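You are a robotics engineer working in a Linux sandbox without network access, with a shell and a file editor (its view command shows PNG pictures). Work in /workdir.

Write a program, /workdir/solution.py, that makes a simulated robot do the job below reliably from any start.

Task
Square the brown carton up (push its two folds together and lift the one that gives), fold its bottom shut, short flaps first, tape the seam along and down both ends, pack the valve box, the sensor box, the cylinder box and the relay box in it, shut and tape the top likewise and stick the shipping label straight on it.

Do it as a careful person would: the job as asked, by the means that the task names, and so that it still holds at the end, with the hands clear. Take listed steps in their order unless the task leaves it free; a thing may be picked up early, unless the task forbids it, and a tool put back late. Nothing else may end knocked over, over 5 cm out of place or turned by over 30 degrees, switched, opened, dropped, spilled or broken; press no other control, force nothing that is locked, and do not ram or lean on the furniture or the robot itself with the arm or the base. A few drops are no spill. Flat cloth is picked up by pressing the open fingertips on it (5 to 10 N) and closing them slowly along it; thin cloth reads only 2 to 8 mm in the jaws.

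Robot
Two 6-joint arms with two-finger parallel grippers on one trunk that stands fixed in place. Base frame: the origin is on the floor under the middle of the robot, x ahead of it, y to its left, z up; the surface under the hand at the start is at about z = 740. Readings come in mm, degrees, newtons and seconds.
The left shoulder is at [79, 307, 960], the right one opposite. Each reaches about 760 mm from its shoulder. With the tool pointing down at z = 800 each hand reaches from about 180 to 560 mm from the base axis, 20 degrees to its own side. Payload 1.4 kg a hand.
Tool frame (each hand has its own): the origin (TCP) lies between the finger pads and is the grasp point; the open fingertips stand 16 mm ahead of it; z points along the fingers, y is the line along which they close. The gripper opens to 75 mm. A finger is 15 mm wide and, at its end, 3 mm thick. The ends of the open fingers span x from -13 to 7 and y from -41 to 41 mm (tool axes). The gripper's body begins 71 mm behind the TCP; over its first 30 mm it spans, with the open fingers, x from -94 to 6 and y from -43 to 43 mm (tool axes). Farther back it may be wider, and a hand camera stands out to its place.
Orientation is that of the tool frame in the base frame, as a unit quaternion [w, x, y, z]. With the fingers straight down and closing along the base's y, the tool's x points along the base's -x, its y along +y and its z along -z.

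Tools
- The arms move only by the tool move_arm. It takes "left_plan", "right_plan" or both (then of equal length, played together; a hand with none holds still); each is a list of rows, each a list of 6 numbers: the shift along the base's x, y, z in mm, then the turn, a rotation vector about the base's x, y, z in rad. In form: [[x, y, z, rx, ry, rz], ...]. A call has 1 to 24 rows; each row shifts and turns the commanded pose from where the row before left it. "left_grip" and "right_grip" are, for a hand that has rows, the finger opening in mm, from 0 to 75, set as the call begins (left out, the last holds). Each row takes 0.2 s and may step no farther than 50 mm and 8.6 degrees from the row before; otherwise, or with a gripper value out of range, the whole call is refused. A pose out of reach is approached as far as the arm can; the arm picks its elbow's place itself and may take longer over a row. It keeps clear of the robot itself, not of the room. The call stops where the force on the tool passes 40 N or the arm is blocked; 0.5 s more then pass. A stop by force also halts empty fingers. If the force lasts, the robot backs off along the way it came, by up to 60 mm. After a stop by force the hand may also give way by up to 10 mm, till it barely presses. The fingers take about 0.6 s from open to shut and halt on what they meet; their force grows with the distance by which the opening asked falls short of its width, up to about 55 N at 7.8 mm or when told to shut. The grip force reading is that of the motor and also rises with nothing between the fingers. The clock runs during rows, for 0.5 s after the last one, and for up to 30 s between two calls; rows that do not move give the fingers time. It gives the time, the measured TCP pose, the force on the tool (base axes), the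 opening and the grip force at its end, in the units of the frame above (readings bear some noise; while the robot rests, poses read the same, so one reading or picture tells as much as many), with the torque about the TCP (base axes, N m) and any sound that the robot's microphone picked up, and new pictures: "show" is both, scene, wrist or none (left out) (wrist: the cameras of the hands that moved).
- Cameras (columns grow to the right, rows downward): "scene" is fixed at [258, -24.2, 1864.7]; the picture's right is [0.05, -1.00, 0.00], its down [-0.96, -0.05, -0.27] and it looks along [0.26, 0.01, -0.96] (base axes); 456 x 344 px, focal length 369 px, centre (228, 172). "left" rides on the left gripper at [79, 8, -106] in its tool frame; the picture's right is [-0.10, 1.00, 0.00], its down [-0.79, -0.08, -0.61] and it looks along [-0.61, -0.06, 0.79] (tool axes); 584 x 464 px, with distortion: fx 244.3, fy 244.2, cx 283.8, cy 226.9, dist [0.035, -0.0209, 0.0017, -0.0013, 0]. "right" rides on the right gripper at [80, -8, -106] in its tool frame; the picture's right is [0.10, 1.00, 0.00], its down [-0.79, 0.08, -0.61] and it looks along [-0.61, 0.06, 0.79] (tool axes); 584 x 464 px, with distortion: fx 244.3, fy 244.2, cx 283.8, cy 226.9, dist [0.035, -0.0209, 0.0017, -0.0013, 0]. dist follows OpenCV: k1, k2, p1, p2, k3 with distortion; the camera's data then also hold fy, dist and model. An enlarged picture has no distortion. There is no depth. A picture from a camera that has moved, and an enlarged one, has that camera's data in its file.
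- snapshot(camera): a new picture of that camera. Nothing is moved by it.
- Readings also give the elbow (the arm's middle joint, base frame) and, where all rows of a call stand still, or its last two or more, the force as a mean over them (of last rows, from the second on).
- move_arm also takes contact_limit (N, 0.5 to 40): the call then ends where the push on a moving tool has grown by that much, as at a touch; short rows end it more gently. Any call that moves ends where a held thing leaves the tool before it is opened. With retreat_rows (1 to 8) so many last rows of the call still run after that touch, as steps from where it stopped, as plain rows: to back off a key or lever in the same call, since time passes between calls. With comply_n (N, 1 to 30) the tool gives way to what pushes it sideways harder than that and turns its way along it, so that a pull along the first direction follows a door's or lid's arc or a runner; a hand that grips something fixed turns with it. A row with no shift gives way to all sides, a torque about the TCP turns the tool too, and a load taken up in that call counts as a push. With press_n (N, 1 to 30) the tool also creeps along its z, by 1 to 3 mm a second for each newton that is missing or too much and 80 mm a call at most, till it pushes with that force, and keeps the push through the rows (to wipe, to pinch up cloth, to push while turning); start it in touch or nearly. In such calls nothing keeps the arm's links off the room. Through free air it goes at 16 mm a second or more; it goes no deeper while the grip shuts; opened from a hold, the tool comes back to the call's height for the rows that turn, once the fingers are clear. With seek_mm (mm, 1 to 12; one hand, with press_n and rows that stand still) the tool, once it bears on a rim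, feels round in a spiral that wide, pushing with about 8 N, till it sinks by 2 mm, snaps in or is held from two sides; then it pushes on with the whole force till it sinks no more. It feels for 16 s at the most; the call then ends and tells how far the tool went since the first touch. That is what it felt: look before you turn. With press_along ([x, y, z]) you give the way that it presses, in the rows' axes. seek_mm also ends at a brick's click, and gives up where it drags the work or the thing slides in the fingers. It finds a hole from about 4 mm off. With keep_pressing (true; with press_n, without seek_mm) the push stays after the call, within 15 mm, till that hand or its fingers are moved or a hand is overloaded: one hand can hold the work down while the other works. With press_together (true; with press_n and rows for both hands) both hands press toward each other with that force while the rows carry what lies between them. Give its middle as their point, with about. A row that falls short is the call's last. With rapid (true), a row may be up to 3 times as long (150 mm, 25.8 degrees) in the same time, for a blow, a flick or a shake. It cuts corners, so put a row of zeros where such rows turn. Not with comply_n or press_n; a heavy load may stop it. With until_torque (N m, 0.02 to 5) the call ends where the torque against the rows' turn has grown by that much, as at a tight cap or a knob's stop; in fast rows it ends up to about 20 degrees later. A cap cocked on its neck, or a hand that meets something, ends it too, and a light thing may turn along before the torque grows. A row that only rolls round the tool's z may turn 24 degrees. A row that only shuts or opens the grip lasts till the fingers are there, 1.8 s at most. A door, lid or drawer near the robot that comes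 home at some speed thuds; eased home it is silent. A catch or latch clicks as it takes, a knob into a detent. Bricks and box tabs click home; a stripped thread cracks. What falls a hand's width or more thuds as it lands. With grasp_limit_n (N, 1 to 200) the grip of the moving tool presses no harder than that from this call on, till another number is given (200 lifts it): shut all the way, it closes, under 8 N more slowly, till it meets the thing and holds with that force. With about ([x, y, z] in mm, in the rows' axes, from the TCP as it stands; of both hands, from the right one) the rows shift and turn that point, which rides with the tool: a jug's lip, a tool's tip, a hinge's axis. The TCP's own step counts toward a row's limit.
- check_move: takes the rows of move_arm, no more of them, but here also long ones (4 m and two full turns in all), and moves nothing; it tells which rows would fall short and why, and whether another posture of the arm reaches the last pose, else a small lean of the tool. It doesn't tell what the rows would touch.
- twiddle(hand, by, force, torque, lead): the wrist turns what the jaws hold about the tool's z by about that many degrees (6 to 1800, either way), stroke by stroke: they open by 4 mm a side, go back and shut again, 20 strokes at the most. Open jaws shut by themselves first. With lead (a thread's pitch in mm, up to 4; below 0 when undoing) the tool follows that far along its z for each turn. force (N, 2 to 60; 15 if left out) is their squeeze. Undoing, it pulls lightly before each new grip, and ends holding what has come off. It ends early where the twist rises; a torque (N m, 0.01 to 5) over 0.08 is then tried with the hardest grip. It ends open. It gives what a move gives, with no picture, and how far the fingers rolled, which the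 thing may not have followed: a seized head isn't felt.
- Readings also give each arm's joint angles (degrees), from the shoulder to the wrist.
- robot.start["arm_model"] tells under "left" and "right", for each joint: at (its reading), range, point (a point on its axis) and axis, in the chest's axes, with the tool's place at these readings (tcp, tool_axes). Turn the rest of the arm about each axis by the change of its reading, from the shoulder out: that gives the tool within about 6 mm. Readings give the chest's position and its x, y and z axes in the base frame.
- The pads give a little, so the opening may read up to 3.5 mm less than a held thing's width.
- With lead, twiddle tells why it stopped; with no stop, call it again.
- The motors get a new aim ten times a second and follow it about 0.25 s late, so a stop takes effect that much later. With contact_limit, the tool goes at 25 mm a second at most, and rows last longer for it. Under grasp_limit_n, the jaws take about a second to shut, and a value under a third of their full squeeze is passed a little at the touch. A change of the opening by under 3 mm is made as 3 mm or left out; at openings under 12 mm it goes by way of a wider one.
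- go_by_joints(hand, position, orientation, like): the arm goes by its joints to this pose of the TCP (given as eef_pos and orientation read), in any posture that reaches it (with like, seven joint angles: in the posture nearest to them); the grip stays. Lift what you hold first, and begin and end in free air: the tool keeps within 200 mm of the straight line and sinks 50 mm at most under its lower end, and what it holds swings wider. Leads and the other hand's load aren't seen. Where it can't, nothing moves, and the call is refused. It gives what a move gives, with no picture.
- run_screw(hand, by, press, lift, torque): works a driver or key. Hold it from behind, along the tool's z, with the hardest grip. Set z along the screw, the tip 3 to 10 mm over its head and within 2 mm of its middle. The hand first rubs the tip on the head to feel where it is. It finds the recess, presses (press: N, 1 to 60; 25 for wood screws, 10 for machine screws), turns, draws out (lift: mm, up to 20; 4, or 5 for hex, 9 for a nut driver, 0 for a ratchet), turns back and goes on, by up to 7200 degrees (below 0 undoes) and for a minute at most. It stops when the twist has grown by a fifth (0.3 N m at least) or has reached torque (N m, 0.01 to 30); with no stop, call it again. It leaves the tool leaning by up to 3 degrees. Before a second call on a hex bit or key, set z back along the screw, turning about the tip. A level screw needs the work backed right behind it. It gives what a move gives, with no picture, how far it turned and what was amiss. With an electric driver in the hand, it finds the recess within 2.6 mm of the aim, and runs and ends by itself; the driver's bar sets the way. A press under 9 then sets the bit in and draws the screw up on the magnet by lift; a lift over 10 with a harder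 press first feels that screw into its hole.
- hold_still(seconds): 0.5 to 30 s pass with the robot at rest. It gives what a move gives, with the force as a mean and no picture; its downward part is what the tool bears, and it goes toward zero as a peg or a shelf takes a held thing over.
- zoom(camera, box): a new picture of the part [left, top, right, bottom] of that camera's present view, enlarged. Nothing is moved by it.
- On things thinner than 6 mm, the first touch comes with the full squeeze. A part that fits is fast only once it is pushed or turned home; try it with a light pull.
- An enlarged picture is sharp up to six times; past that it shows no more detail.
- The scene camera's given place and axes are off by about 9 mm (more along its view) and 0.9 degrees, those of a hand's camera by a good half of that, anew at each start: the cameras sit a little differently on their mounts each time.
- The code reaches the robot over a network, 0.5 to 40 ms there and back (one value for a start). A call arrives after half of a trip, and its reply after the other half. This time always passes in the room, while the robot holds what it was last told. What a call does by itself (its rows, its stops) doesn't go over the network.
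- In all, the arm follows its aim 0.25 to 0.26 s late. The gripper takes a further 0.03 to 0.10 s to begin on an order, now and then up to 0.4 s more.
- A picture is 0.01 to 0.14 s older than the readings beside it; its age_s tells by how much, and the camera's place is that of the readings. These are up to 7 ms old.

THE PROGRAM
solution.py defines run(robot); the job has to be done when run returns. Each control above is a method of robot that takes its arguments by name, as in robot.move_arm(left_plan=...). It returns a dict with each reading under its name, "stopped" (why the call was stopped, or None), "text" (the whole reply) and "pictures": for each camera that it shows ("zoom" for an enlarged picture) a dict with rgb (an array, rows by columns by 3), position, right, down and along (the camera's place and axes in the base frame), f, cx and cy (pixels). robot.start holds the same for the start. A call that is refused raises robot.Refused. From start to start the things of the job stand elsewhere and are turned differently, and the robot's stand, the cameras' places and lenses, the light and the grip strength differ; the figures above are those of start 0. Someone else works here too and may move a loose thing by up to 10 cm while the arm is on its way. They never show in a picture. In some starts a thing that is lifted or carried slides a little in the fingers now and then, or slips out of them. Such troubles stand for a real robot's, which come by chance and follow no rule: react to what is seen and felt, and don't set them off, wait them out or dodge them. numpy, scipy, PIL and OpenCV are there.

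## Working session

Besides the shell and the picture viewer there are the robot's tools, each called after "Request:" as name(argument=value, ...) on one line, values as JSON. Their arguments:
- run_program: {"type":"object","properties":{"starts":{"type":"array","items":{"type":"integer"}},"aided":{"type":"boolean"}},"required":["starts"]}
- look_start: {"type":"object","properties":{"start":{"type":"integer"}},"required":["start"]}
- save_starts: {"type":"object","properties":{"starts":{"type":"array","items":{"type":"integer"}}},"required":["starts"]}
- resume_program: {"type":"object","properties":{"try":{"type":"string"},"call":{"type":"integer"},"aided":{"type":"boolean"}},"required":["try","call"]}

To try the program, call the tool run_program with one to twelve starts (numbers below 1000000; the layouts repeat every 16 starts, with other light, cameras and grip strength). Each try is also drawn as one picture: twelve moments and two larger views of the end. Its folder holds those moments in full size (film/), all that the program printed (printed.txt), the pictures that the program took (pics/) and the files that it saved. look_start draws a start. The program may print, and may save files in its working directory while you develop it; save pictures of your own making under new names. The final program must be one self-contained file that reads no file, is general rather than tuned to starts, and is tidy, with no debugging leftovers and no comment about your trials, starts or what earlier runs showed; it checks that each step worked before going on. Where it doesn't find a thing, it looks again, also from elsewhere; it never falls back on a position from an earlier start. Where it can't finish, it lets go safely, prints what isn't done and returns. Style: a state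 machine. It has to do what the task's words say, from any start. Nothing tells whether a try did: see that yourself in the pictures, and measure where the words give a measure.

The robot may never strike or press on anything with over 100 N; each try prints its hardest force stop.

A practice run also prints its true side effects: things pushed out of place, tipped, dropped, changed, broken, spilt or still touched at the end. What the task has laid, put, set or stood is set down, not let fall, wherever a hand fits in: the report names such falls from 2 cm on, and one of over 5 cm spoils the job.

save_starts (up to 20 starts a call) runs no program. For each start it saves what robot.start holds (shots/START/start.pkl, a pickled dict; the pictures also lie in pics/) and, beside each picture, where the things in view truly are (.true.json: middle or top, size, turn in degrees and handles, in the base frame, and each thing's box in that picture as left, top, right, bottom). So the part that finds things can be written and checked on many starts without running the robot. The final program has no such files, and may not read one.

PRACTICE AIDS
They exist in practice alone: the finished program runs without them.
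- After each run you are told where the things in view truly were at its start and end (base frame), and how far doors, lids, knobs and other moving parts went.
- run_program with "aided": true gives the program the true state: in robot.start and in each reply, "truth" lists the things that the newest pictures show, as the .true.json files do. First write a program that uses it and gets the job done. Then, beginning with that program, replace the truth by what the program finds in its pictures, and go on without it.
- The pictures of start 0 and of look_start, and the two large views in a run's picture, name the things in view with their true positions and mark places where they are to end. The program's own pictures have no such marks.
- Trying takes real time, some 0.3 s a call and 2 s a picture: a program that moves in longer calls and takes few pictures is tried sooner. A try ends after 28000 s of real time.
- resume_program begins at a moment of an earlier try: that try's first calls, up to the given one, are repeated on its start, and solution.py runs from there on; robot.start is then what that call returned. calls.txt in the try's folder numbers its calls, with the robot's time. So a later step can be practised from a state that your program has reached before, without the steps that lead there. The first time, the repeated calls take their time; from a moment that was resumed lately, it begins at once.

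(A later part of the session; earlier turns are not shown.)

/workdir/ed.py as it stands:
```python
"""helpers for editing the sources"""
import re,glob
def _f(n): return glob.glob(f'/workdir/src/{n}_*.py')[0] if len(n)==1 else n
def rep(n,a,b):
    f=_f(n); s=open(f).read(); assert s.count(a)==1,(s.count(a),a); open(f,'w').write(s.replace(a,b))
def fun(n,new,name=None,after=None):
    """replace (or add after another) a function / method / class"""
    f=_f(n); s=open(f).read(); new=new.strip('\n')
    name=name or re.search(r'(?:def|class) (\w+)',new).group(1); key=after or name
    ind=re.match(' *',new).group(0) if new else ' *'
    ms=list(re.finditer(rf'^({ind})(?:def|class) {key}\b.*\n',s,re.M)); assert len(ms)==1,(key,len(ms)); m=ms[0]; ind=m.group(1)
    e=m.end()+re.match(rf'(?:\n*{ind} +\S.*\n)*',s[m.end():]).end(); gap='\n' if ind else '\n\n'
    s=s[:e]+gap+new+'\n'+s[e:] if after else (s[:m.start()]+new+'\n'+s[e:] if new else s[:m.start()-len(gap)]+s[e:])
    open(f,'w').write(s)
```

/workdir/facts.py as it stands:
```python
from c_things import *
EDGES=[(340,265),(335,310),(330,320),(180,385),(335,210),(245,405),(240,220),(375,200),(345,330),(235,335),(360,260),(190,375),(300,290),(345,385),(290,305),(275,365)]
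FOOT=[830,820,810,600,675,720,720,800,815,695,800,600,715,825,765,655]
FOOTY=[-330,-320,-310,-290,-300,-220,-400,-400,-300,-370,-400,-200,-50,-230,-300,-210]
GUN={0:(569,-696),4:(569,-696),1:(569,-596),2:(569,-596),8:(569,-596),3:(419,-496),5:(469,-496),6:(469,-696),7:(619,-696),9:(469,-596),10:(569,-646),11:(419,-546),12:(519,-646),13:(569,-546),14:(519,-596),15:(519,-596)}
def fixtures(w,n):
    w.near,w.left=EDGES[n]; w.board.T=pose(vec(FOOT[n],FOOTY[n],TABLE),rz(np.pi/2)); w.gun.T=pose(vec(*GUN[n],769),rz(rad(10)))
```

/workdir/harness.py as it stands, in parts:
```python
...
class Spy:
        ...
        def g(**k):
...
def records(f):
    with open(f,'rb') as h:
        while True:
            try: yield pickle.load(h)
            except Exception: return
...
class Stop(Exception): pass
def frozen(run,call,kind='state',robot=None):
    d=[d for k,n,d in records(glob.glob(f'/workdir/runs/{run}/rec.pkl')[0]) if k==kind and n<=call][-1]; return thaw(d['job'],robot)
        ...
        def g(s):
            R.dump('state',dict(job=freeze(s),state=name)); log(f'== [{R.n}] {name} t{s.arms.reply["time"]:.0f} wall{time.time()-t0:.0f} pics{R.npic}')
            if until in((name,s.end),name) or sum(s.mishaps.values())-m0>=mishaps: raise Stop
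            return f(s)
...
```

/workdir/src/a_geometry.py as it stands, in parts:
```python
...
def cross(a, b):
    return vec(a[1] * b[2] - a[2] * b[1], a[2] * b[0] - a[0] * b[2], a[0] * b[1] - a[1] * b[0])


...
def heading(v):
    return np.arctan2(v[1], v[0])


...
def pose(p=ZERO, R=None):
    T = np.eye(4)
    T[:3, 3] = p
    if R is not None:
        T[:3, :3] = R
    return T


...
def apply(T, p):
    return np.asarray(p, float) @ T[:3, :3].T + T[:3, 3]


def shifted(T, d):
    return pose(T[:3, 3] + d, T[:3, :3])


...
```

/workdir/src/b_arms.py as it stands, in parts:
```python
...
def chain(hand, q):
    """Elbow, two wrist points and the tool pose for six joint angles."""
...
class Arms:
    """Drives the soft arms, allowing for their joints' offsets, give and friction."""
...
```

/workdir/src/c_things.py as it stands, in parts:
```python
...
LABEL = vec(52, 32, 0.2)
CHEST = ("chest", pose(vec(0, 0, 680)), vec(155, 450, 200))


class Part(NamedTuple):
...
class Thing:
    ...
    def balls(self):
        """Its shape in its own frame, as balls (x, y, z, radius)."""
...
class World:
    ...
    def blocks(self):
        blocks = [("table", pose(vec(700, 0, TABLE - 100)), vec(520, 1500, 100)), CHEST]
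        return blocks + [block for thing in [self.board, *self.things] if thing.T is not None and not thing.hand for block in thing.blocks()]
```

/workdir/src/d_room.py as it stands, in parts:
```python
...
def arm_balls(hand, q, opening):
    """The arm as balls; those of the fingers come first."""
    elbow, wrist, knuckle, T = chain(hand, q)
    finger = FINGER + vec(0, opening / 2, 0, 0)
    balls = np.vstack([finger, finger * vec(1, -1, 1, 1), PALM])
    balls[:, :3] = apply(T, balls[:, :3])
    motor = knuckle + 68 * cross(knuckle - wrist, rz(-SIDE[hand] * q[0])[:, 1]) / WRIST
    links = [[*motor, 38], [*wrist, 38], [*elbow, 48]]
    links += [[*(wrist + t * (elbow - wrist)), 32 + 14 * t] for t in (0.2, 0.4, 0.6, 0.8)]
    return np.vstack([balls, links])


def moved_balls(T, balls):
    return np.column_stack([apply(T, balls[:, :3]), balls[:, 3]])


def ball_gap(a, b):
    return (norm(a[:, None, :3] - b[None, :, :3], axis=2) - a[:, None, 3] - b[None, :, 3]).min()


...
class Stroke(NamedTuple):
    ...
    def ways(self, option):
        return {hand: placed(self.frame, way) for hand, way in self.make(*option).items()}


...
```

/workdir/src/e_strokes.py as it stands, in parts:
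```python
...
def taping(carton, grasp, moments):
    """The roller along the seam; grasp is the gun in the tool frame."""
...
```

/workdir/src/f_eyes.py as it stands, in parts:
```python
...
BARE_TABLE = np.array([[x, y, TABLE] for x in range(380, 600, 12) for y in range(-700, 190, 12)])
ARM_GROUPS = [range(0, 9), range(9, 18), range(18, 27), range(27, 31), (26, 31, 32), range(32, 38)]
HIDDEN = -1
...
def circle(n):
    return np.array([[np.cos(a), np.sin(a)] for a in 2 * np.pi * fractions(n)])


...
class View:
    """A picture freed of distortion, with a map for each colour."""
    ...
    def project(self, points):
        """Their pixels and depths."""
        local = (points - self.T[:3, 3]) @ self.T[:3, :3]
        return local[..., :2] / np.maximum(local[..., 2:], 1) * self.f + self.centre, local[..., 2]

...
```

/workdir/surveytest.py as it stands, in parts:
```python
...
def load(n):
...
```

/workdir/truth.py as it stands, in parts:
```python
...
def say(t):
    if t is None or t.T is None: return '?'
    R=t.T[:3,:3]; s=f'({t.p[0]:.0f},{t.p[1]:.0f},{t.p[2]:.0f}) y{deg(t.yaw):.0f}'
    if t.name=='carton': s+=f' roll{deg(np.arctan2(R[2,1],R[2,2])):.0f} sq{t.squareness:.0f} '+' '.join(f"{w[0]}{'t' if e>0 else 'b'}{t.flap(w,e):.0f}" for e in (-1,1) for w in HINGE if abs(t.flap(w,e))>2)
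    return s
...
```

```bash
cd /workdir && ./lg 059_start5 80 104 | cut -c1-300; echo ------; ./lg 059_start3 0 34 | cut -c1-250; ls runs/059_start3 runs/059_start3/film
```

```text
 [80] settle t146 L lag[1 -2 5] F[0 0 1] g60.0 
 [81] tape t148 L lag[6 -8 14] F[0 0 -4] g60.2 | (431,-127,866) y125 roll-180 sq88 lb93 rb95 fb66 bb68
 [82] tape t149 L lag[11 -12 8] F[2 -2 -17] g29.6 | (431,-126,866) y124 roll-180 sq87 lb93 rb95 fb90 bb90
 [84] tape t159 R lag[4 -1 6] F[0 0 0] g21.8 roller goal[-151 0 -58] true[-147 3 -65] | (431,-126,866) y125 roll180 sq87 lb93 rb95 fb90 bb90
 [87] look lr cpu0.4 carton (431,-130,866) y125 roll180 sq88 lb87 rb91 fb91 bb91 err [-0.6 -3.7 0] [0 0 0.1] 407/420; tape gun (547,-306,989) y118 err [0 -4.2 0] [0.4 0 0] 138/169;
 [88] settle t160 R lag[-4 1 -6] F[1 1 -2] g21.8 roller goal[-151 0 -58] true[-153 0 -53] 
 [89] !move_arm: heard: rip, rip, rip
 [90] !move_arm: heard: rip
 [90] tape t167 R lag[-7 10 -1] F[1 1 -8] g21.8 roller goal[-14 0 12] true[-28 -2 12] | (431,-126,866) y125 roll-180 sq87 lb93 rb95 fb90 bb90
 [91] tape t169 L lag[2 -2 5] F[0 0 0] g30.2 
 [92] tape t171 L lag[1 0 -1] F[0 0 0] g30.2 | (431,-126,866) y125 roll180 sq87 lb93 rb95 fb90 bb90
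 [93] !move_arm: heard: rip
 [93] tape t175 R lag[0 -3 2] F[1 0 -7] g21.8 roller goal[0 0 12] true[0 -6 12] 
 [95] look r cpu0.3 carton (431,-131,867) y125 roll-180 sq88 lb88 rb91 fb90 bb91 err [0.2 -4.7 0.8] [0 0.1 0] 256/261; tape gun (387,-57,1053) y-55 err [1.1 -5.1 -0.3] [0.1 0.2 -0.3] 188/200;
 [96] !move_arm: heard: rip, rip
 [96] tape t178 R lag[0 -3 0] F[0 0 -7] g21.8 roller goal[92 0 13] true[92 -2 14] | (431,-126,866) y125 roll-180 sq87 lb93 rb95 fb90 bb90
 [97] approach t180 L lag[1 0 -1] F[-1 1 0] g30.2 
 [99] look l cpu0.3 carton (432,-132,867) y125 roll180 sq87 lb88 rb90 fb87 bb88 err [0.7 -5.8 0.7] [0 -0.1 0.3] 387/400; tape gun (331,17,1056) y-56 err [-0.4 -4.7 2.1] [0.5 0.6 -0.5] 133/149;
 [100] settle t182 L lag[2 0 -2] F[0 0 0] g30.2 
 [101] !move_arm: the left forearm leant on something, up to 5 N
 [101] tape t183 L lag[-2 -3 7] F[0 0 -16] g30.2 
 [102] !move_arm: heard: rip
 [102] tape t187 R lag[-8 76 -77] F[2 -2 -9] g21.9 roller goal[126 0 -66] true[57 35 13] 
 [103] !move_arm: the left forearm leant on something, up to 8 N | heard: snap, rip
 [103] tape t191 R lag[-35 48 -62] F[-4 3 -8] g22.1 roller goal[171 0 -50] true[103 -3 14] 
 [104] !move_arm: the left forearm leant on something, up to 7 N
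 [104] tape t192 L lag[-3 0 6] F[0 -1 0] g30.2 | (428,-121,871) y125 roll180 sq87 lb93 rb95 fb90 bb90
------
== [0] survey t0 wall0 pics0
 [1] park t3 L lag[1 -1 -1] F[0 0 -2] g75.0 R lag[2 0 1] F[1 0 0] g75.0 | (350,-158,746) y121 roll90 sq2 
 search carton 0.70 (336,-154,746) y120 roll90 sq2 
 search feeder 0.58 (580,118,777) y-2
 search valve box 0.44 (426,128,758) y160
 search sensor box 0.61 (558,308,754) y60
 search cylinder box 1.10 (288,164,756) y170
 search relay box 0.63 (468,248,757) y60
 [2] look cpu2.9 carton (345,-156,746) y120 roll90 sq2 err [-5 2.2 0.2] [0.3 -0.2 -0.1] 752/752; feeder (596,117,777) y-3 err ? 168/179; valve box (437,138,758) y169 err [-3.3 2 -0.3] [0.1 0 0.3] 147/148; sensor box (571,313,754) y59 err [-1.3 1.9 0.
 search board 0.89 (624,-269,740) y82
 search tape gun 0.56 (412,-498,769) y6
 [3] look cpu0.4 tape gun (412,-495,769) y10 err [-7 1.3 0] [0 0 -0.4] 182/185;
== [3] make_room t3 wall24 pics2
== [3] slide t3 wall24 pics2
 [4] approach t16 R lag[2 1 1] F[0 0 0] g75.0 
 [6] look r cpu0.2 carton (346,-157,746) y120 roll90 sq2 err [-4.4 1.2 -0.5] [0 0.1 -0.3] 252/252;
 [7] settle t17 R lag[0 1 1] F[0 0 0] g75.0 
 [8] slide t22 R lag[-1 1 0] F[0 0 0] g75.0 | (411,-183,746) y110 roll90 sq2 
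 [9] park t25 R lag[1 2 -2] F[0 0 -2] g75.0 | (411,-184,746) y110 roll90 sq2 
 [10] look cpu0.1 carton (407,-183,746) y109 roll90 sq2 err [-4 0.6 -0.1] [0.2 -0.1 -0.5] 367/367;
== [10] make_room t25 wall35 pics5
== [10] slide t25 wall35 pics5
 [11] approach t28 R lag[2 1 1] F[0 0 -1] g75.0 | (411,-183,746) y110 roll90 sq2 
 [13] look r cpu0.3 carton (407,-183,746) y109 roll90 sq2 err [-3.9 0.6 -0.6] [0.1 0 -0.4] 258/258;
 [14] slide t33 R lag[-2 3 0] F[0 0 1] g75.0 | (415,-189,746) y105 roll90 sq2 
 [15] park t36 R lag[0 2 -2] F[0 0 -2] g75.0 
 [16] look cpu0.2 carton (412,-189,746) y104 roll90 sq2 err [-3.4 0.2 -0.1] [0.2 -0.1 -0.6] 364/364;
== [16] make_room t36 wall42 pics8
== [16] slide t36 wall42 pics8
 [17] approach t39 R lag[1 0 0] F[0 0 -1] g75.0 
 [19] look r cpu0.3 carton (411,-188,746) y104 roll90 sq2 err [-3.8 0.9 -0.4] [0 0.1 -0.4] 257/257;
 [20] slide t44 R lag[-2 2 1] F[0 0 0] g75.0 | (416,-190,746) y104 roll90 sq2 
 [21] park t46 R lag[1 1 0] F[0 0 -1] g75.0 
 [22] look cpu0.1 carton (412,-190,746) y103 roll90 sq2 err [-4.1 0.2 -0.4] [0.2 0.2 -0.5] 361/362;
== [22] make_room t46 wall49 pics11
== [22] slide t46 wall50 pics11
 [23] approach t50 R lag[2 1 0] F[0 0 -1] g75.0 
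 [25] look r cpu0.3 carton (411,-189,746) y103 roll90 sq2 err [-4.3 0.6 -0.4] [0 0.1 -0.5] 261/262;
 [26] settle t51 R lag[4 1 3] F[0 0 2] g75.0 
 [27] slide t55 R lag[-2 2 1] F[0 1 0] g75.0 | (416,-191,746) y103 roll90 sq2 
 [28] park t58 R lag[-1 2 -1] F[0 0 -3] g75.0 
 [29] look cpu0.1 carton (412,-192,746) y102 roll90 sq2 err [-4.3 -0.4 0.2] [0.1 -0.4 -0.7] 360/361;
== [29] make_room t58 wall57 pics14
== [29] slide t58 wall57 pics14
 [30] approach t61 R lag[1 1 0] F[0 0 -1] g75.0 
 [32] look r cpu0.3 carton (412,-191,746) y102 roll90 sq2 err [-4.5 0.3 -0.5] [0 0.1 -0.5] 264/264;
 [33] slide t65 R lag[-2 2 0] F[0 1 0] g75.0 | (416,-192,746) y103 roll90 sq2 
 [34] park t68 R lag[2 1 -2] F[0 0 -1] g75.0 | (416,-192,747) y102 roll90 sq2 
runs/059_start3:
calls.txt
film
film.png
log.txt
pics
printed.txt
rec.pkl
solution.py

runs/059_start3/film:
00_0s.png
01_6s.png
02_22s.png
03_36s.png
04_47s.png
05_58s.png
06_68s.png
07_79s.png
08_91s.png
09_109s.png
10_120s.png
11_123s.png
```

View /workdir/runs/059_start3/film.png

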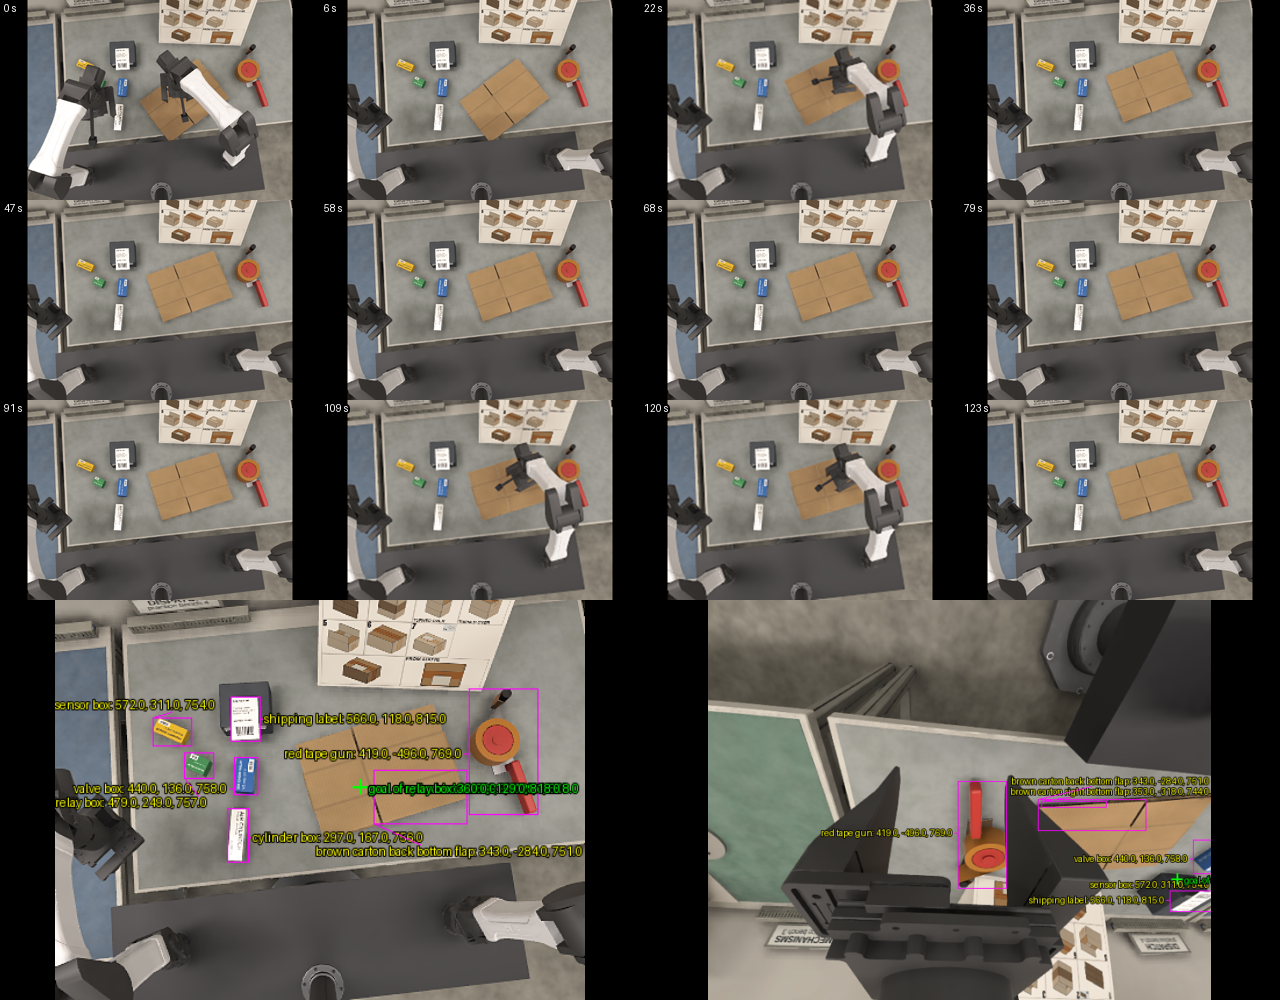

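View /workdir/runs/059_start5/film.png

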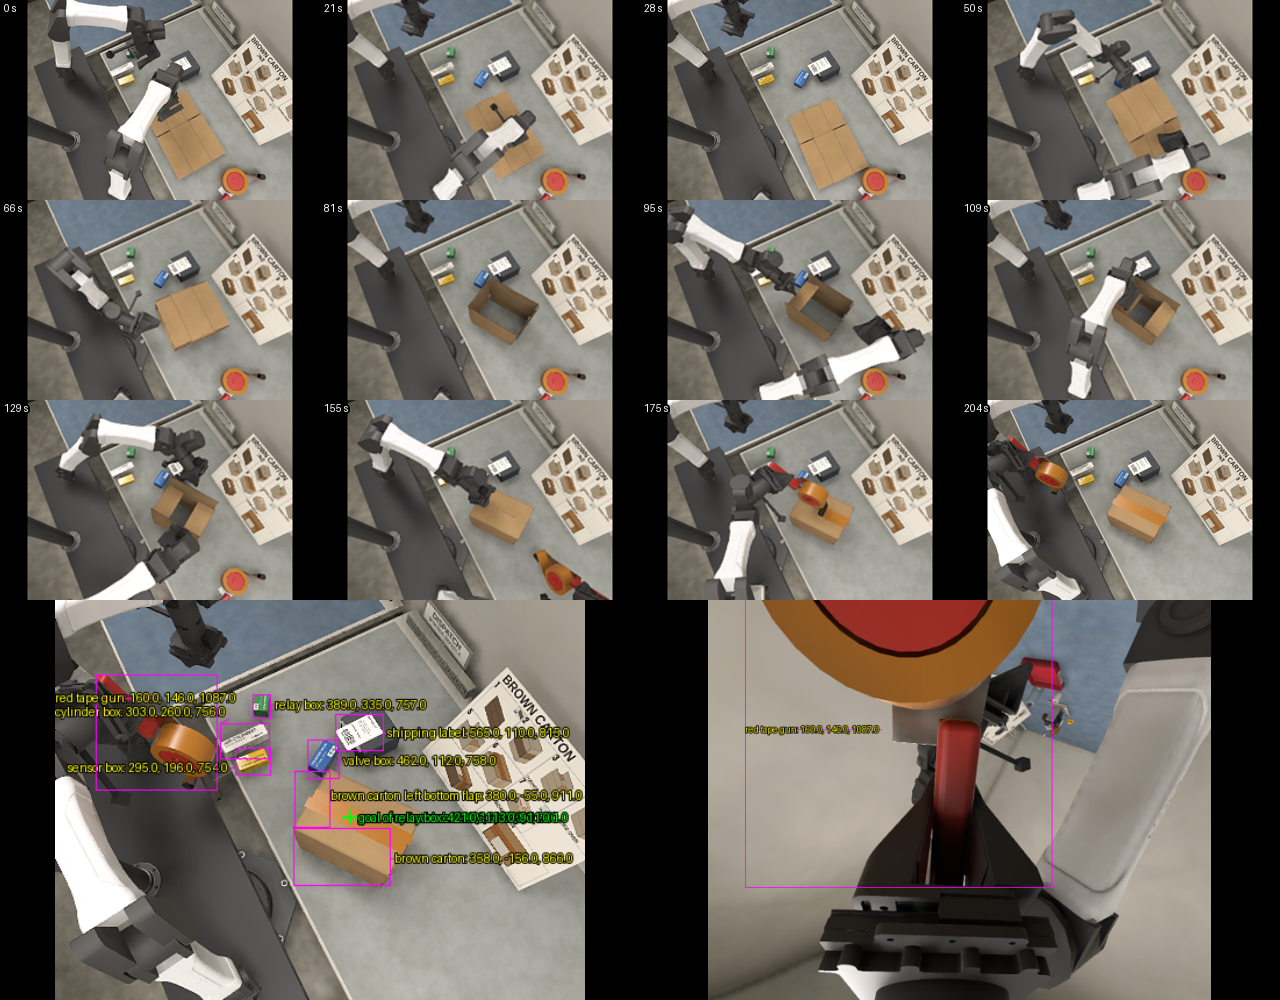

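```bash
cd /workdir && export OMP_NUM_THREADS=1 && cat recview.py viz.py truth.py dry.py why.py | head -120; python recview.py 059_start5 95 99 2 1
```

```text
"""recview.py try first last [cols scale]: montage of the recorded pictures"""
import sys,glob,pickle,cv2,numpy as np
def records(f):
    with open(glob.glob(f'/workdir/runs/{f}*/rec.pkl')[0],'rb') as h:
        while True:
            try: yield pickle.load(h)
            except Exception: return
def sheet(ims,cols,s=1.,name='/workdir/v/a.png'):
    W,H=int(584*s),int(450*s); ims=[cv2.resize(i,(W,H),interpolation=cv2.INTER_AREA) for i in ims]; ims+=[ims[0]*0]*(-len(ims)%cols)
    cv2.imwrite(name,np.vstack([np.hstack(ims[i:i+cols]) for i in range(0,len(ims),cols)]))
if __name__=='__main__':
    a=sys.argv; ims=[]
    for k,n,d in records(a[1]):
        if k=='pic' and int(a[2])<=n<=int(a[3]):
            im=cv2.imdecode(np.frombuffer(d['pic']['rgb'],np.uint8),1)[...,::-1].copy(); cv2.putText(im,f'{n} {d["args"].get("camera","")}',(5,25),0,.9,(0,255,255),2); ims.append(im)
    sheet(ims,int(a[4]) if len(a)>4 else 4,float(a[5]) if len(a)>5 else .7)
import sys; sys.path.insert(0,'/workdir/src')
from f_eyes import *
COL=dict(brown=(150,100,50),orange=(255,130,0),yellow=(255,255,0),red=(255,0,0),green=(0,220,0),blue=(0,80,255))
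def classes(v):
    M=dict(zip(COLOURS,v.maps)); im=np.repeat((100+100*M['white'])[...,None],3,2); im[M['dark']>0]=20
    for c,k in COL.items(): im[M[c]>.9]=k
    return im.clip(0,255).astype(np.uint8)[...,::-1]
def overlay(e,v,k=2):
    im=(v.rgb*150).clip(0,255).astype(np.uint8)[...,::-1]; h=v.hidden(e.arms.offset); im=cv2.resize(im,None,fx=k,fy=k)
    cv2.drawContours(im,[c*k for c in cv2.findContours(np.uint8(h),cv2.RETR_LIST,1)[0]],-1,(255,0,255),1)
    for t,rim in v.outlines(e.world.known(),h).items():
        if not len(rim.part): continue
        m=v.misses(rim,3*np.hypot(.8,.8*rim.scale))
        for p,x in zip(rim.pixel,m): cv2.circle(im,tuple(np.int32((p+.5)*k)),2,(0,0,255) if np.isnan(x) else (0,255,0),-1)
    return im
"""things from the practice truth"""
import sys; sys.path.insert(0,'/workdir/src')
from e_strokes import *
np.set_printoptions(precision=1,suppress=True,linewidth=220)
def true_carton(truth,prior):
    c=prior.at(prior.T); pts=[]; shear=None
    for n,t in truth.items():
        if not n.startswith('brown carton'): continue
        w=n.split()[2:]
        if w==['inside']: pts.append((None,t['top'])); continue
        wall,end=('front',0) if not w else (w[0],{'wall':0,'top':1,'bottom':-1}[w[1]])
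        pts.append((f'{wall} flap {end}' if end else f'{wall} wall',t['centre']))
        if end: c.set_flaps([wall],end,t['now'])
        elif wall!='front': shear=rad(180-t['now'] if wall=='back' else t['now'])
    if len(pts)<3: return None
    def fit(a):
        c.angles[0]=a; P={p.name:p.pose[:3,3] for p in c.parts()}
        M=np.array([P[k] if k else P['front wall']+vec(0,76.7,-45) for k,_ in pts]); W=np.array([p for _,p in pts])
        R=Rotation.align_vectors(W-W.mean(0),M-M.mean(0))[0].as_matrix(); T=pose(W.mean(0)-R@M.mean(0),R)
        return np.sqrt(((apply(T,M)-W)**2).sum(1).mean())+.01*abs(a-prior.angles[0]),a,T
    _,c.angles[0],c.T=fit(shear) if shear is not None else min(map(fit,rad(np.arange(2,179,2))),key=lambda r:r[0])
    return c
def true_thing(truth,thing):
    """a twin of the thing at its true pose, or None"""
    if thing.name=='carton': return true_carton(truth,thing)
    t=truth.get({'tape gun':'red tape gun','label':'shipping label','feeder':'label feeder'}.get(thing.name,thing.name))
    if not t: return None
    c=vec(*t['centre']); yaw=rad(t['yaw']+(90 if thing.name in('label','feeder') else 0))
    if thing.name=='tape gun' and (thing.hand or t['tilt']>5):
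        if not t.get('handles'): return thing.at(pose(c,thing.T[:3,:3]))
        u=unit(vec(*t['handles'][0])-c); z=unit(thing.T[:3,2]-u*(u@thing.T[:3,2]))
        return thing.at(frame(c,z,x=rot(-z*np.arctan2(-17,-94))@u))
    if thing.name in BOXES and thing.T is not None: yaw=thing.yaw+wrap(yaw-thing.yaw,np.pi)
    return thing.at(pose(c,rz(wrap(yaw-thing.yaw))@thing.T[:3,:3] if thing.hand else rz(yaw)))
def say(t):
    if t is None or t.T is None: return '?'
    R=t.T[:3,:3]; s=f'({t.p[0]:.0f},{t.p[1]:.0f},{t.p[2]:.0f}) y{deg(t.yaw):.0f}'
    if t.name=='carton': s+=f' roll{deg(np.arctan2(R[2,1],R[2,2])):.0f} sq{t.squareness:.0f} '+' '.join(f"{w[0]}{'t' if e>0 else 'b'}{t.flap(w,e):.0f}" for e in (-1,1) for w in HINGE if abs(t.flap(w,e))>2)
    return s
def wrong(t,u):
    """how far t is off u"""
    if u is None or t.T is None: return '?'
    return f'{t.p-u.p} {deg(turn_between(u.T,t.T))}'
"""offline dry run of the job with perfect arms and eyes"""
import sys,time,pickle; sys.path.insert(0,'/workdir/src')
import g_job as J
from g_job import *
from facts import *
np.set_printoptions(precision=0,suppress=True,linewidth=200)
def soft(c,m):
    if not c and m.startswith(('no ','cannot')) and 'tape came' not in m: raise Trouble(m)
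J.require=soft
class Robot:
    class Refused(Exception): pass
class FakeArms(Arms):
    def __init__(s):
        s.robot=Robot(); s.offset={h:np.zeros(6) for h in SIDE}; s.lead=dict(s.offset); s.trim=dict(s.offset); s.weight={h:(0,ZERO) for h in SIDE}
        s.goal={'left':Push(frame(vec(295,410,1000),-UP,x=-AHEAD)),'right':Push(frame(vec(322,-229,955),-UP,x=-AHEAD))}; s.sent={h:ik(h,s.aim(h))[0] for h in SIDE}; s.g={h:75 for h in SIDE}; s.t=0; s.n=0; s.heard='rip snap'
    def q(s,h): return ik(h,s.aim(h))[0]
    def opening(s,h):
        t=s.world.held(h); return max(s.g[h],t.width if t else 0)
    def play(s,paths,grip=None,rapid=False,**o):
        for h,p in paths.items():
            for g in p: s.sent[h]=s.command(h,as_push(g))
        s.g.update(grip or {}); n=max(map(len,paths.values())); s.t+=.2*n+.55*(1+n//24)+(.8 if o else 0); s.n+=1
    def settle(s,g): s.move(g)
    def grip(s,*a): return Arms.grip(s,*a) or 6
class FakeEyes:
    def __init__(s,w,A): s.w,s.A,s.n=w,A,0
    def look(s,things,hands=(),reach=0,**k):
        s.n+=1+len(hands)
        for t in s.w.things:
            if t.hand: t.T=s.A.now(t.hand)@t.grasp
        return []
    def __getattr__(s,n): return lambda *a,**k: True
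def world(n):
    w=World(); T=pickle.load(open('/workdir/layouts.pkl','rb'))[n]; T.setdefault('brown carton',dict(centre=[480,-250,742],yaw=-100))
    P=lambda t,d=0: pose(t['centre'],rz(rad(t['yaw']+d)))
    for b in w.boxes: b.T=P(T[b.name])
    c=P(T['brown carton'],180); w.carton.T=w.carton.resting(apply(c,vec(-75,0,0)),heading(c[:3,0]),1)
    w.feeder.T=P(T['shipping label'],90)@pose(vec(31,0,-37.6))
    fixtures(w,n); return w
def go(n,verbose=False):
    w=world(n); A=FakeArms(); A.world=w; E=FakeEyes(w,A); j=Job(A,w,E); out=[]; t0=time.process_time()
    def xy(T): return f'({T[0,3]:.0f},{T[1,3]:.0f},{deg(heading(T[:3,0])):.0f})'
    while j.state and len(out)<70:
        name=j.state.__name__; t=time.process_time(); s=A.t
        try: j.state=j.state()
        except Trouble as e:
```

View /workdir/v/a.png

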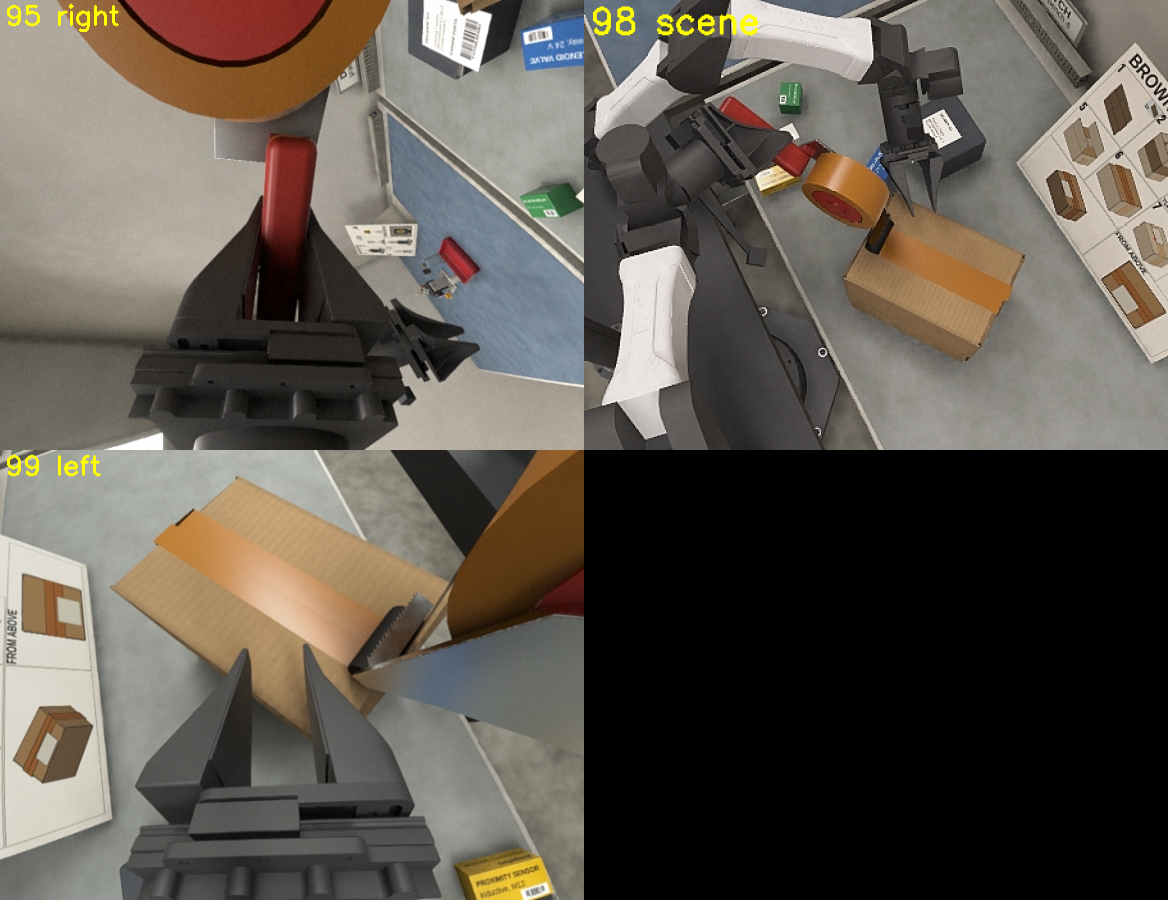

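```bash
cd /workdir && export OMP_NUM_THREADS=1 && cat > t1.py <<'E'
from harness import *
import viz
for run,call in (('059_start5',99),):
    j=frozen(run,call,'look'); A=j.arms; m=j.mover; c=j.carton; g=j.gun
    print(say(c), 'spot',j.spot[:3,3],deg(heading(j.spot[:3,0])))
    L=m.balls('left'); R=m.balls('right')
    print('left chain',[x.round() for x in chain('left',A.q('left'))[:3]], deg(A.q('left')), A.reply['left_elbow'])
    print('right chain',[x.round() for x in chain('right',A.q('right'))[:3]])
    print('gap',ball_gap(L,R),'handle end',apply(A.now('right')@g.grasp,vec(-152,-17,0)))
    for mo in ON_TO_THE_END+DOWN_THE_END+CUT+AWAY+OFF:
        T=taping(c,g.grasp,[mo]).ways([0])['right'][0].pose; q=ik('right',T)[0]; R=m.balls('right',q)
        d=norm(L[:,None,:3]-R[None,:,:3],axis=2)-L[:,None,3]-R[None,:,3]; i,k=np.unravel_index(d.argmin(),d.shape)
        print(mo[:3],'gap',round(d.min()),i,k,'handle',apply(T@g.grasp,vec(-152,-17,0)),'chain',[x.round() for x in chain('right',q)[:3]])
E
python t1.py; python - <<'E'
import pickle,glob,numpy as np,cv2,json
ims=[]
for n in (3,5,9,1,12,14):
    f=glob.glob(f'/workdir/shots/{n}/start.pkl')
    if not f: continue
    s=pickle.load(open(f[0],'rb')); p=s['pictures']['scene']; im=cv2.resize(p['rgb'][...,::-1],None,fx=1.3,fy=1.3)
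    R=np.array([p['right'],p['down'],p['along']]); o=np.array(p['position'])
    def px(P): l=R@(np.array(P)-o); return tuple(np.int32(1.3*(l[:2]/l[2]*p['f']+[p['cx'],p['cy']])))
    for z in (880,1000,1100,1200,1300): cv2.circle(im,px([0,0,z]),3,(0,0,255),-1)
    ims.append(im); print(n,o)
cv2.imwrite('/workdir/v/a.png',np.vstack([np.hstack(ims[:2]),np.hstack(ims[2:4]),np.hstack(ims[4:6])]))
E
```

```text
(431,-131,867) y125 roll-180 sq88 lb88 rb91 fb90 bb91 spot [ 430. -130.  740.] 119.99999999999999
left chain [array([ 253.,  211., 1140.]), array([ 482.,  112., 1100.]), array([ 496.,  106., 1027.])] [ 23.3  47.7  65.2  55.2  36.  104.1] [258.1, 216.0, 1138.0]
right chain [array([  76., -259., 1223.]), array([ 124.,  -20., 1157.]), array([ 138.,   49., 1135.])]
gap 23.13320835696652 handle end [ 255.6  126.3 1131.2]
(92, 12.5, 36) gap 25 37 56 handle [ 255.5  124.1 1130.8] chain [array([  75., -260., 1223.]), array([ 124.,  -22., 1156.]), array([ 138.,   47., 1134.])]
(113.4, 11, 36) gap 16 33 56 handle [ 243.4  141.7 1129.3] chain [array([  76., -245., 1221.]), array([ 115.,   -4., 1156.]), array([ 126.,   65., 1132.])]
(124.9, 2, 36) gap 10 33 56 handle [ 236.8  151.2 1120.3] chain [array([  76., -234., 1219.]), array([ 110.,    5., 1148.]), array([ 119.,   74., 1123.])]
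(125.9, -12, 36) gap 16 33 56 handle [ 236.3  152.  1106.3] chain [array([  76., -229., 1218.]), array([ 109.,    6., 1134.]), array([ 119.,   75., 1109.])]
(125.9, -30, 36) gap 26 33 56 handle [ 236.3  152.  1088.3] chain [array([  77., -223., 1217.]), array([ 109.,    6., 1116.]), array([ 119.,   75., 1091.])]
(125.9, -66, 36) gap 46 33 17 handle [ 236.3  152.  1052.3] chain [array([  80., -207., 1212.]), array([ 109.,    6., 1080.]), array([ 119.,   75., 1055.])]
(125.9, -65, 58) gap 25 0 46 handle [ 287.6   77.7 1120.4] chain [array([  70., -294., 1225.]), array([ 148.,  -66., 1149.]), array([ 171.,   -0., 1125.])]
(135.9, -63, 58) gap 31 0 46 handle [ 281.9   85.9 1122.4] chain [array([  71., -289., 1225.]), array([ 144.,  -58., 1152.]), array([ 165.,    8., 1127.])]
(170.9, -50, 55) gap 24 37 56 handle [ 254.2  126.  1128.3] chain [array([  75., -259., 1223.]), array([ 124.,  -19., 1160.]), array([ 137.,   48., 1133.])]
(195.9, 45, 50) gap 12 37 1 handle [ 227.5  164.7 1210.1] chain [array([  75., -229., 1218.]), array([ 103.,   20., 1244.]), array([ 110.,   87., 1214.])]
3 [ 189.6  -19.2 1831.5]
5 [ 238.8 -316.4 1786.2]
9 [ -44.5 -138.4 2101.1]
1 [ 348.5 -231.4 1874.6]
12 [  -60.4 -1267.2  1991.8]
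14 [ 292.5 -324.7 1838.4]
```

View /workdir/v/a.png

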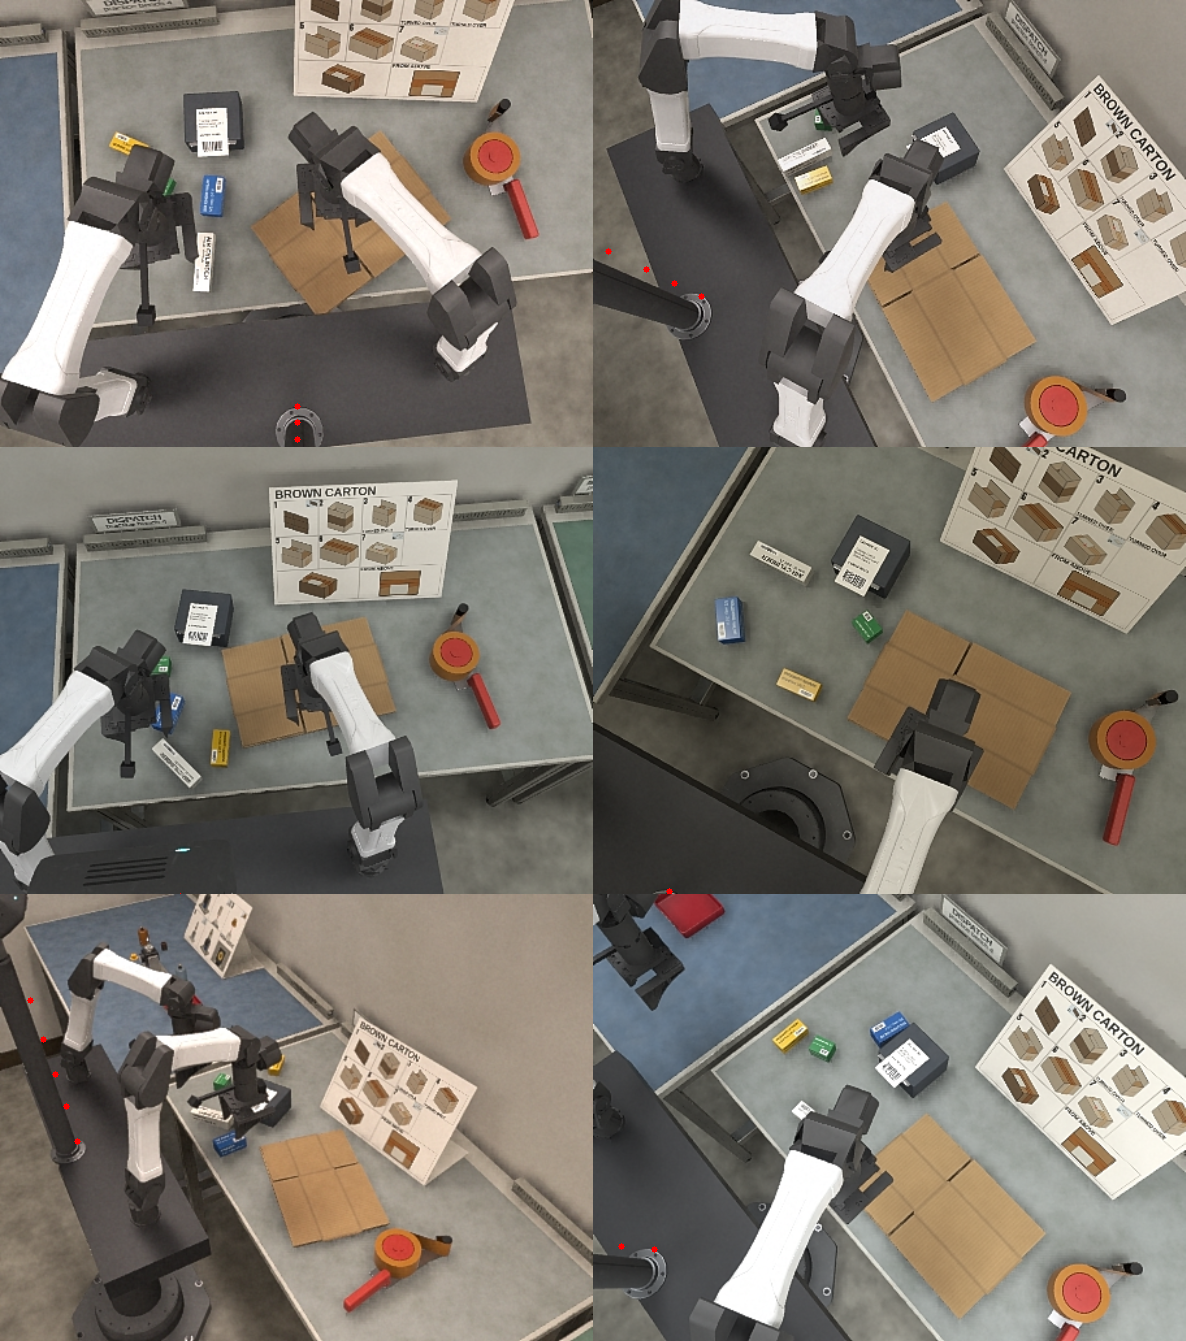

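```bash
cd /workdir && export OMP_NUM_THREADS=1 && cp -r src src_bak_059 && python - <<'E'
from ed import *
rep('d','''    motor = knuckle + 68 * cross(knuckle - wrist, rz(-SIDE[hand] * q[0])[:, 1]) / WRIST
    links = [[*motor, 38], [*wrist, 38], [*elbow, 48]]
    links += [[*(wrist + t * (elbow - wrist)), 32 + 14 * t] for t in (0.2, 0.4, 0.6, 0.8)]
    return np.vstack([balls, links])''','''    forearm = pose(elbow, rz(-SIDE[hand] * q[0]) @ ry(q[1] + q[2] - np.pi / 2))
    motor = knuckle + 68 * cross(knuckle - wrist, forearm[:3, 1]) / WRIST
    upper_arm = [[*(elbow + t * (BASE[hand] - elbow)), 40] for t in (0.3, 0.6, 0.9)]
    return np.vstack([balls, [*motor, 38], moved_balls(forearm, FOREARM), upper_arm])''')
rep('d','''SWEEP = ''','''FOREARM = np.array([[245, 0, 60, 42], [195, 0, 60, 40], [145, 0, 60, 36], [95, 0, 60, 38], [45, 0, 50, 52], [0, 0, 0, 56]], float)
SWEEP = ''')
rep('f',"range(32, 38)]","range(32, 37), (36, 37), range(37, 41)]")
E
cat > t2.py <<'E'
from harness import *
ims=[]
def draw(im,v,qs,k):
    for h,(q,o) in qs.items():
        B=arm_balls(h,q,o); px,d=v.project(B[:,:3])
        for p,z,r in zip(px,d,B[:,3]): cv2.circle(im,tuple(np.int32((p+.5)*k)),int(k*r*v.f[0]/z),(0,255,255),1)
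for n,box in ((12,(0,20,260,280)),(5,(0,0,300,344)),(3,(0,60,456,344))):
    s=pickle.load(open(f'/workdir/shots/{n}/start.pkl','rb'))
    class R: start=s
    A=Arms(R); v=View('scene',s['pictures']['scene'],A,{}); k=700/(box[3]-box[1])
    im=cv2.resize(s['pictures']['scene']['rgb'][...,::-1],None,fx=k,fy=k,interpolation=cv2.INTER_CUBIC); draw(im,v,v.joints,k)
    ims.append(im[int(box[1]*k):int(box[1]*k)+695,int(box[0]*k):int(box[2]*k)])
cv2.imwrite('v/a.png',np.hstack(ims[:2])); cv2.imwrite('v/b.png',ims[2])
E
python t2.py
```

```text
(no output)
```

View /workdir/v/a.png

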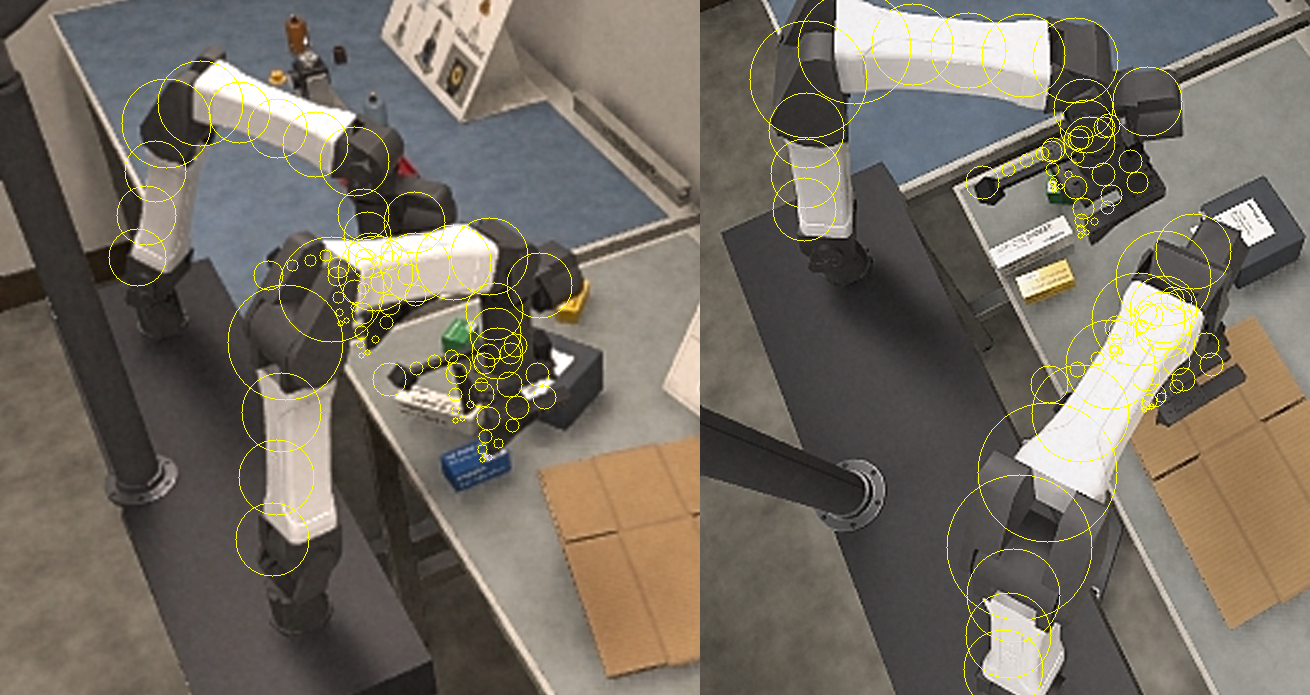

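```bash
cd /workdir && export OMP_NUM_THREADS=1 && python - <<'E'
from ed import *
rep('c','''vec(155, 450, 200))
''','''vec(155, 450, 200))
MAST = ("mast", pose(vec(-45, 0, 1200)), vec(45, 45, 320))
''')
rep('c',"vec(520, 1500, 100)), CHEST]","vec(520, 1500, 100)), CHEST, MAST]")
E
cat > t1.py <<'E'
from harness import *
for run,call in (('059_start5',99),('057_start5',0)):
    if not call:
        call=[n for k,n,d in records(f'runs/{run}/rec.pkl') if k=='look' and d['state']=='tape'][3]
    j=frozen(run,call,'look'); A=j.arms; m=j.mover; c=j.carton; g=j.gun
    print(run,call,say(c), 'spot',j.spot[:3,3],deg(heading(j.spot[:3,0])), 'grasp',inv(g.grasp)[:3,3])
    for dz in (0,-30):
      ql=ik('left',shifted(A.now('left'),dz*UP))[0]; L=m.balls('left',ql); e=chain('left',ql)[0]; F=pose(e, rz(-ql[0]) @ ry(ql[1] + ql[2] - np.pi / 2))
      for mo in (ON_TO_THE_END+DOWN_THE_END+CUT+AWAY if dz else ON_TO_THE_END):
        T=taping(c,g.grasp,[mo]).ways([0])['right'][0].pose; q=ik('right',T)[0]; R=m.balls('right',q)
        d=norm(L[:,None,:3]-R[None,:,:3],axis=2)-L[:,None,3]-R[None,:,3]; i,k=np.unravel_index(d.argmin(),d.shape)
        print(dz,mo[:3],'gap',round(d.min()),i,k,'handle in forearm frame',apply(inv(F)@T@g.grasp,vec(-152,-17,0)))
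E
python t1.py; ./lg 057_start5 | grep -n "leant" | head
```

```text
059_start5 99 (431,-131,867) y125 roll-180 sq88 lb88 rb91 fb90 bb91 spot [ 430. -130.  740.] 119.99999999999999 grasp [-67.5 -16.8  -6.6]
0 (92, 12.5, 36) gap 23 37 8 handle in forearm frame [ 37.  -78.7   5.8]
-30 (92, 12.5, 36) gap 21 37 8 handle in forearm frame [ 29.  -78.7  12. ]
-30 (113.4, 11, 36) gap 5 37 59 handle in forearm frame [ 13.7 -67.3   2.1]
-30 (124.9, 2, 36) gap -1 37 59 handle in forearm frame [  9.5 -61.2 -10.5]
-30 (125.9, -12, 36) gap 4 37 59 handle in forearm frame [ 15.4 -60.7 -23.2]
-30 (125.9, -30, 36) gap 14 37 59 handle in forearm frame [ 24.  -60.7 -39. ]
-30 (125.9, -66, 36) gap 34 37 17 handle in forearm frame [ 41.2 -60.7 -70.7]
-30 (125.9, -65, 58) gap 33 2 49 handle in forearm frame [  76.  -108.6   25.7]
-30 (135.9, -63, 58) gap 37 2 49 handle in forearm frame [  67.6 -103.3   23.4]
-30 (170.9, -50, 55) gap 19 37 59 handle in forearm frame [ 28.4 -77.5   8.9]
057_start5 105 (429,-132,867) y126 roll180 sq88 lb88 rb90 fb90 bb90 spot [ 430. -130.  740.] 119.99999999999999 grasp [-64.6 -16.9  -7.5]
0 (92, 12.5, 36) gap 34 0 76 handle in forearm frame [ 39.3 -88.3   0.7]
-30 (92, 12.5, 36) gap 31 37 59 handle in forearm frame [ 31.  -88.3   6.9]
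-30 (113.4, 11, 36) gap 15 37 59 handle in forearm frame [ 15.7 -77.5  -3.6]
-30 (124.9, 2, 36) gap 10 37 59 handle in forearm frame [ 11.7 -71.7 -16.4]
-30 (125.9, -12, 36) gap 15 37 59 handle in forearm frame [ 17.9 -71.2 -28.9]
-30 (125.9, -30, 36) gap 25 37 59 handle in forearm frame [ 27.  -71.2 -44.5]
-30 (125.9, -66, 36) gap 48 37 17 handle in forearm frame [ 45.  -71.2 -75.7]
-30 (125.9, -65, 58) gap 36 0 49 handle in forearm frame [  78.4 -116.9   22.3]
-30 (135.9, -63, 58) gap 40 2 49 handle in forearm frame [  69.9 -111.8   19.7]
-30 (170.9, -50, 55) gap 28 37 59 handle in forearm frame [ 30.5 -87.2   3.8]
175: [170] !move_arm: the right forearm leant on something, up to 5 N
177: [171] !move_arm: the right forearm leant on something, up to 4 N
```

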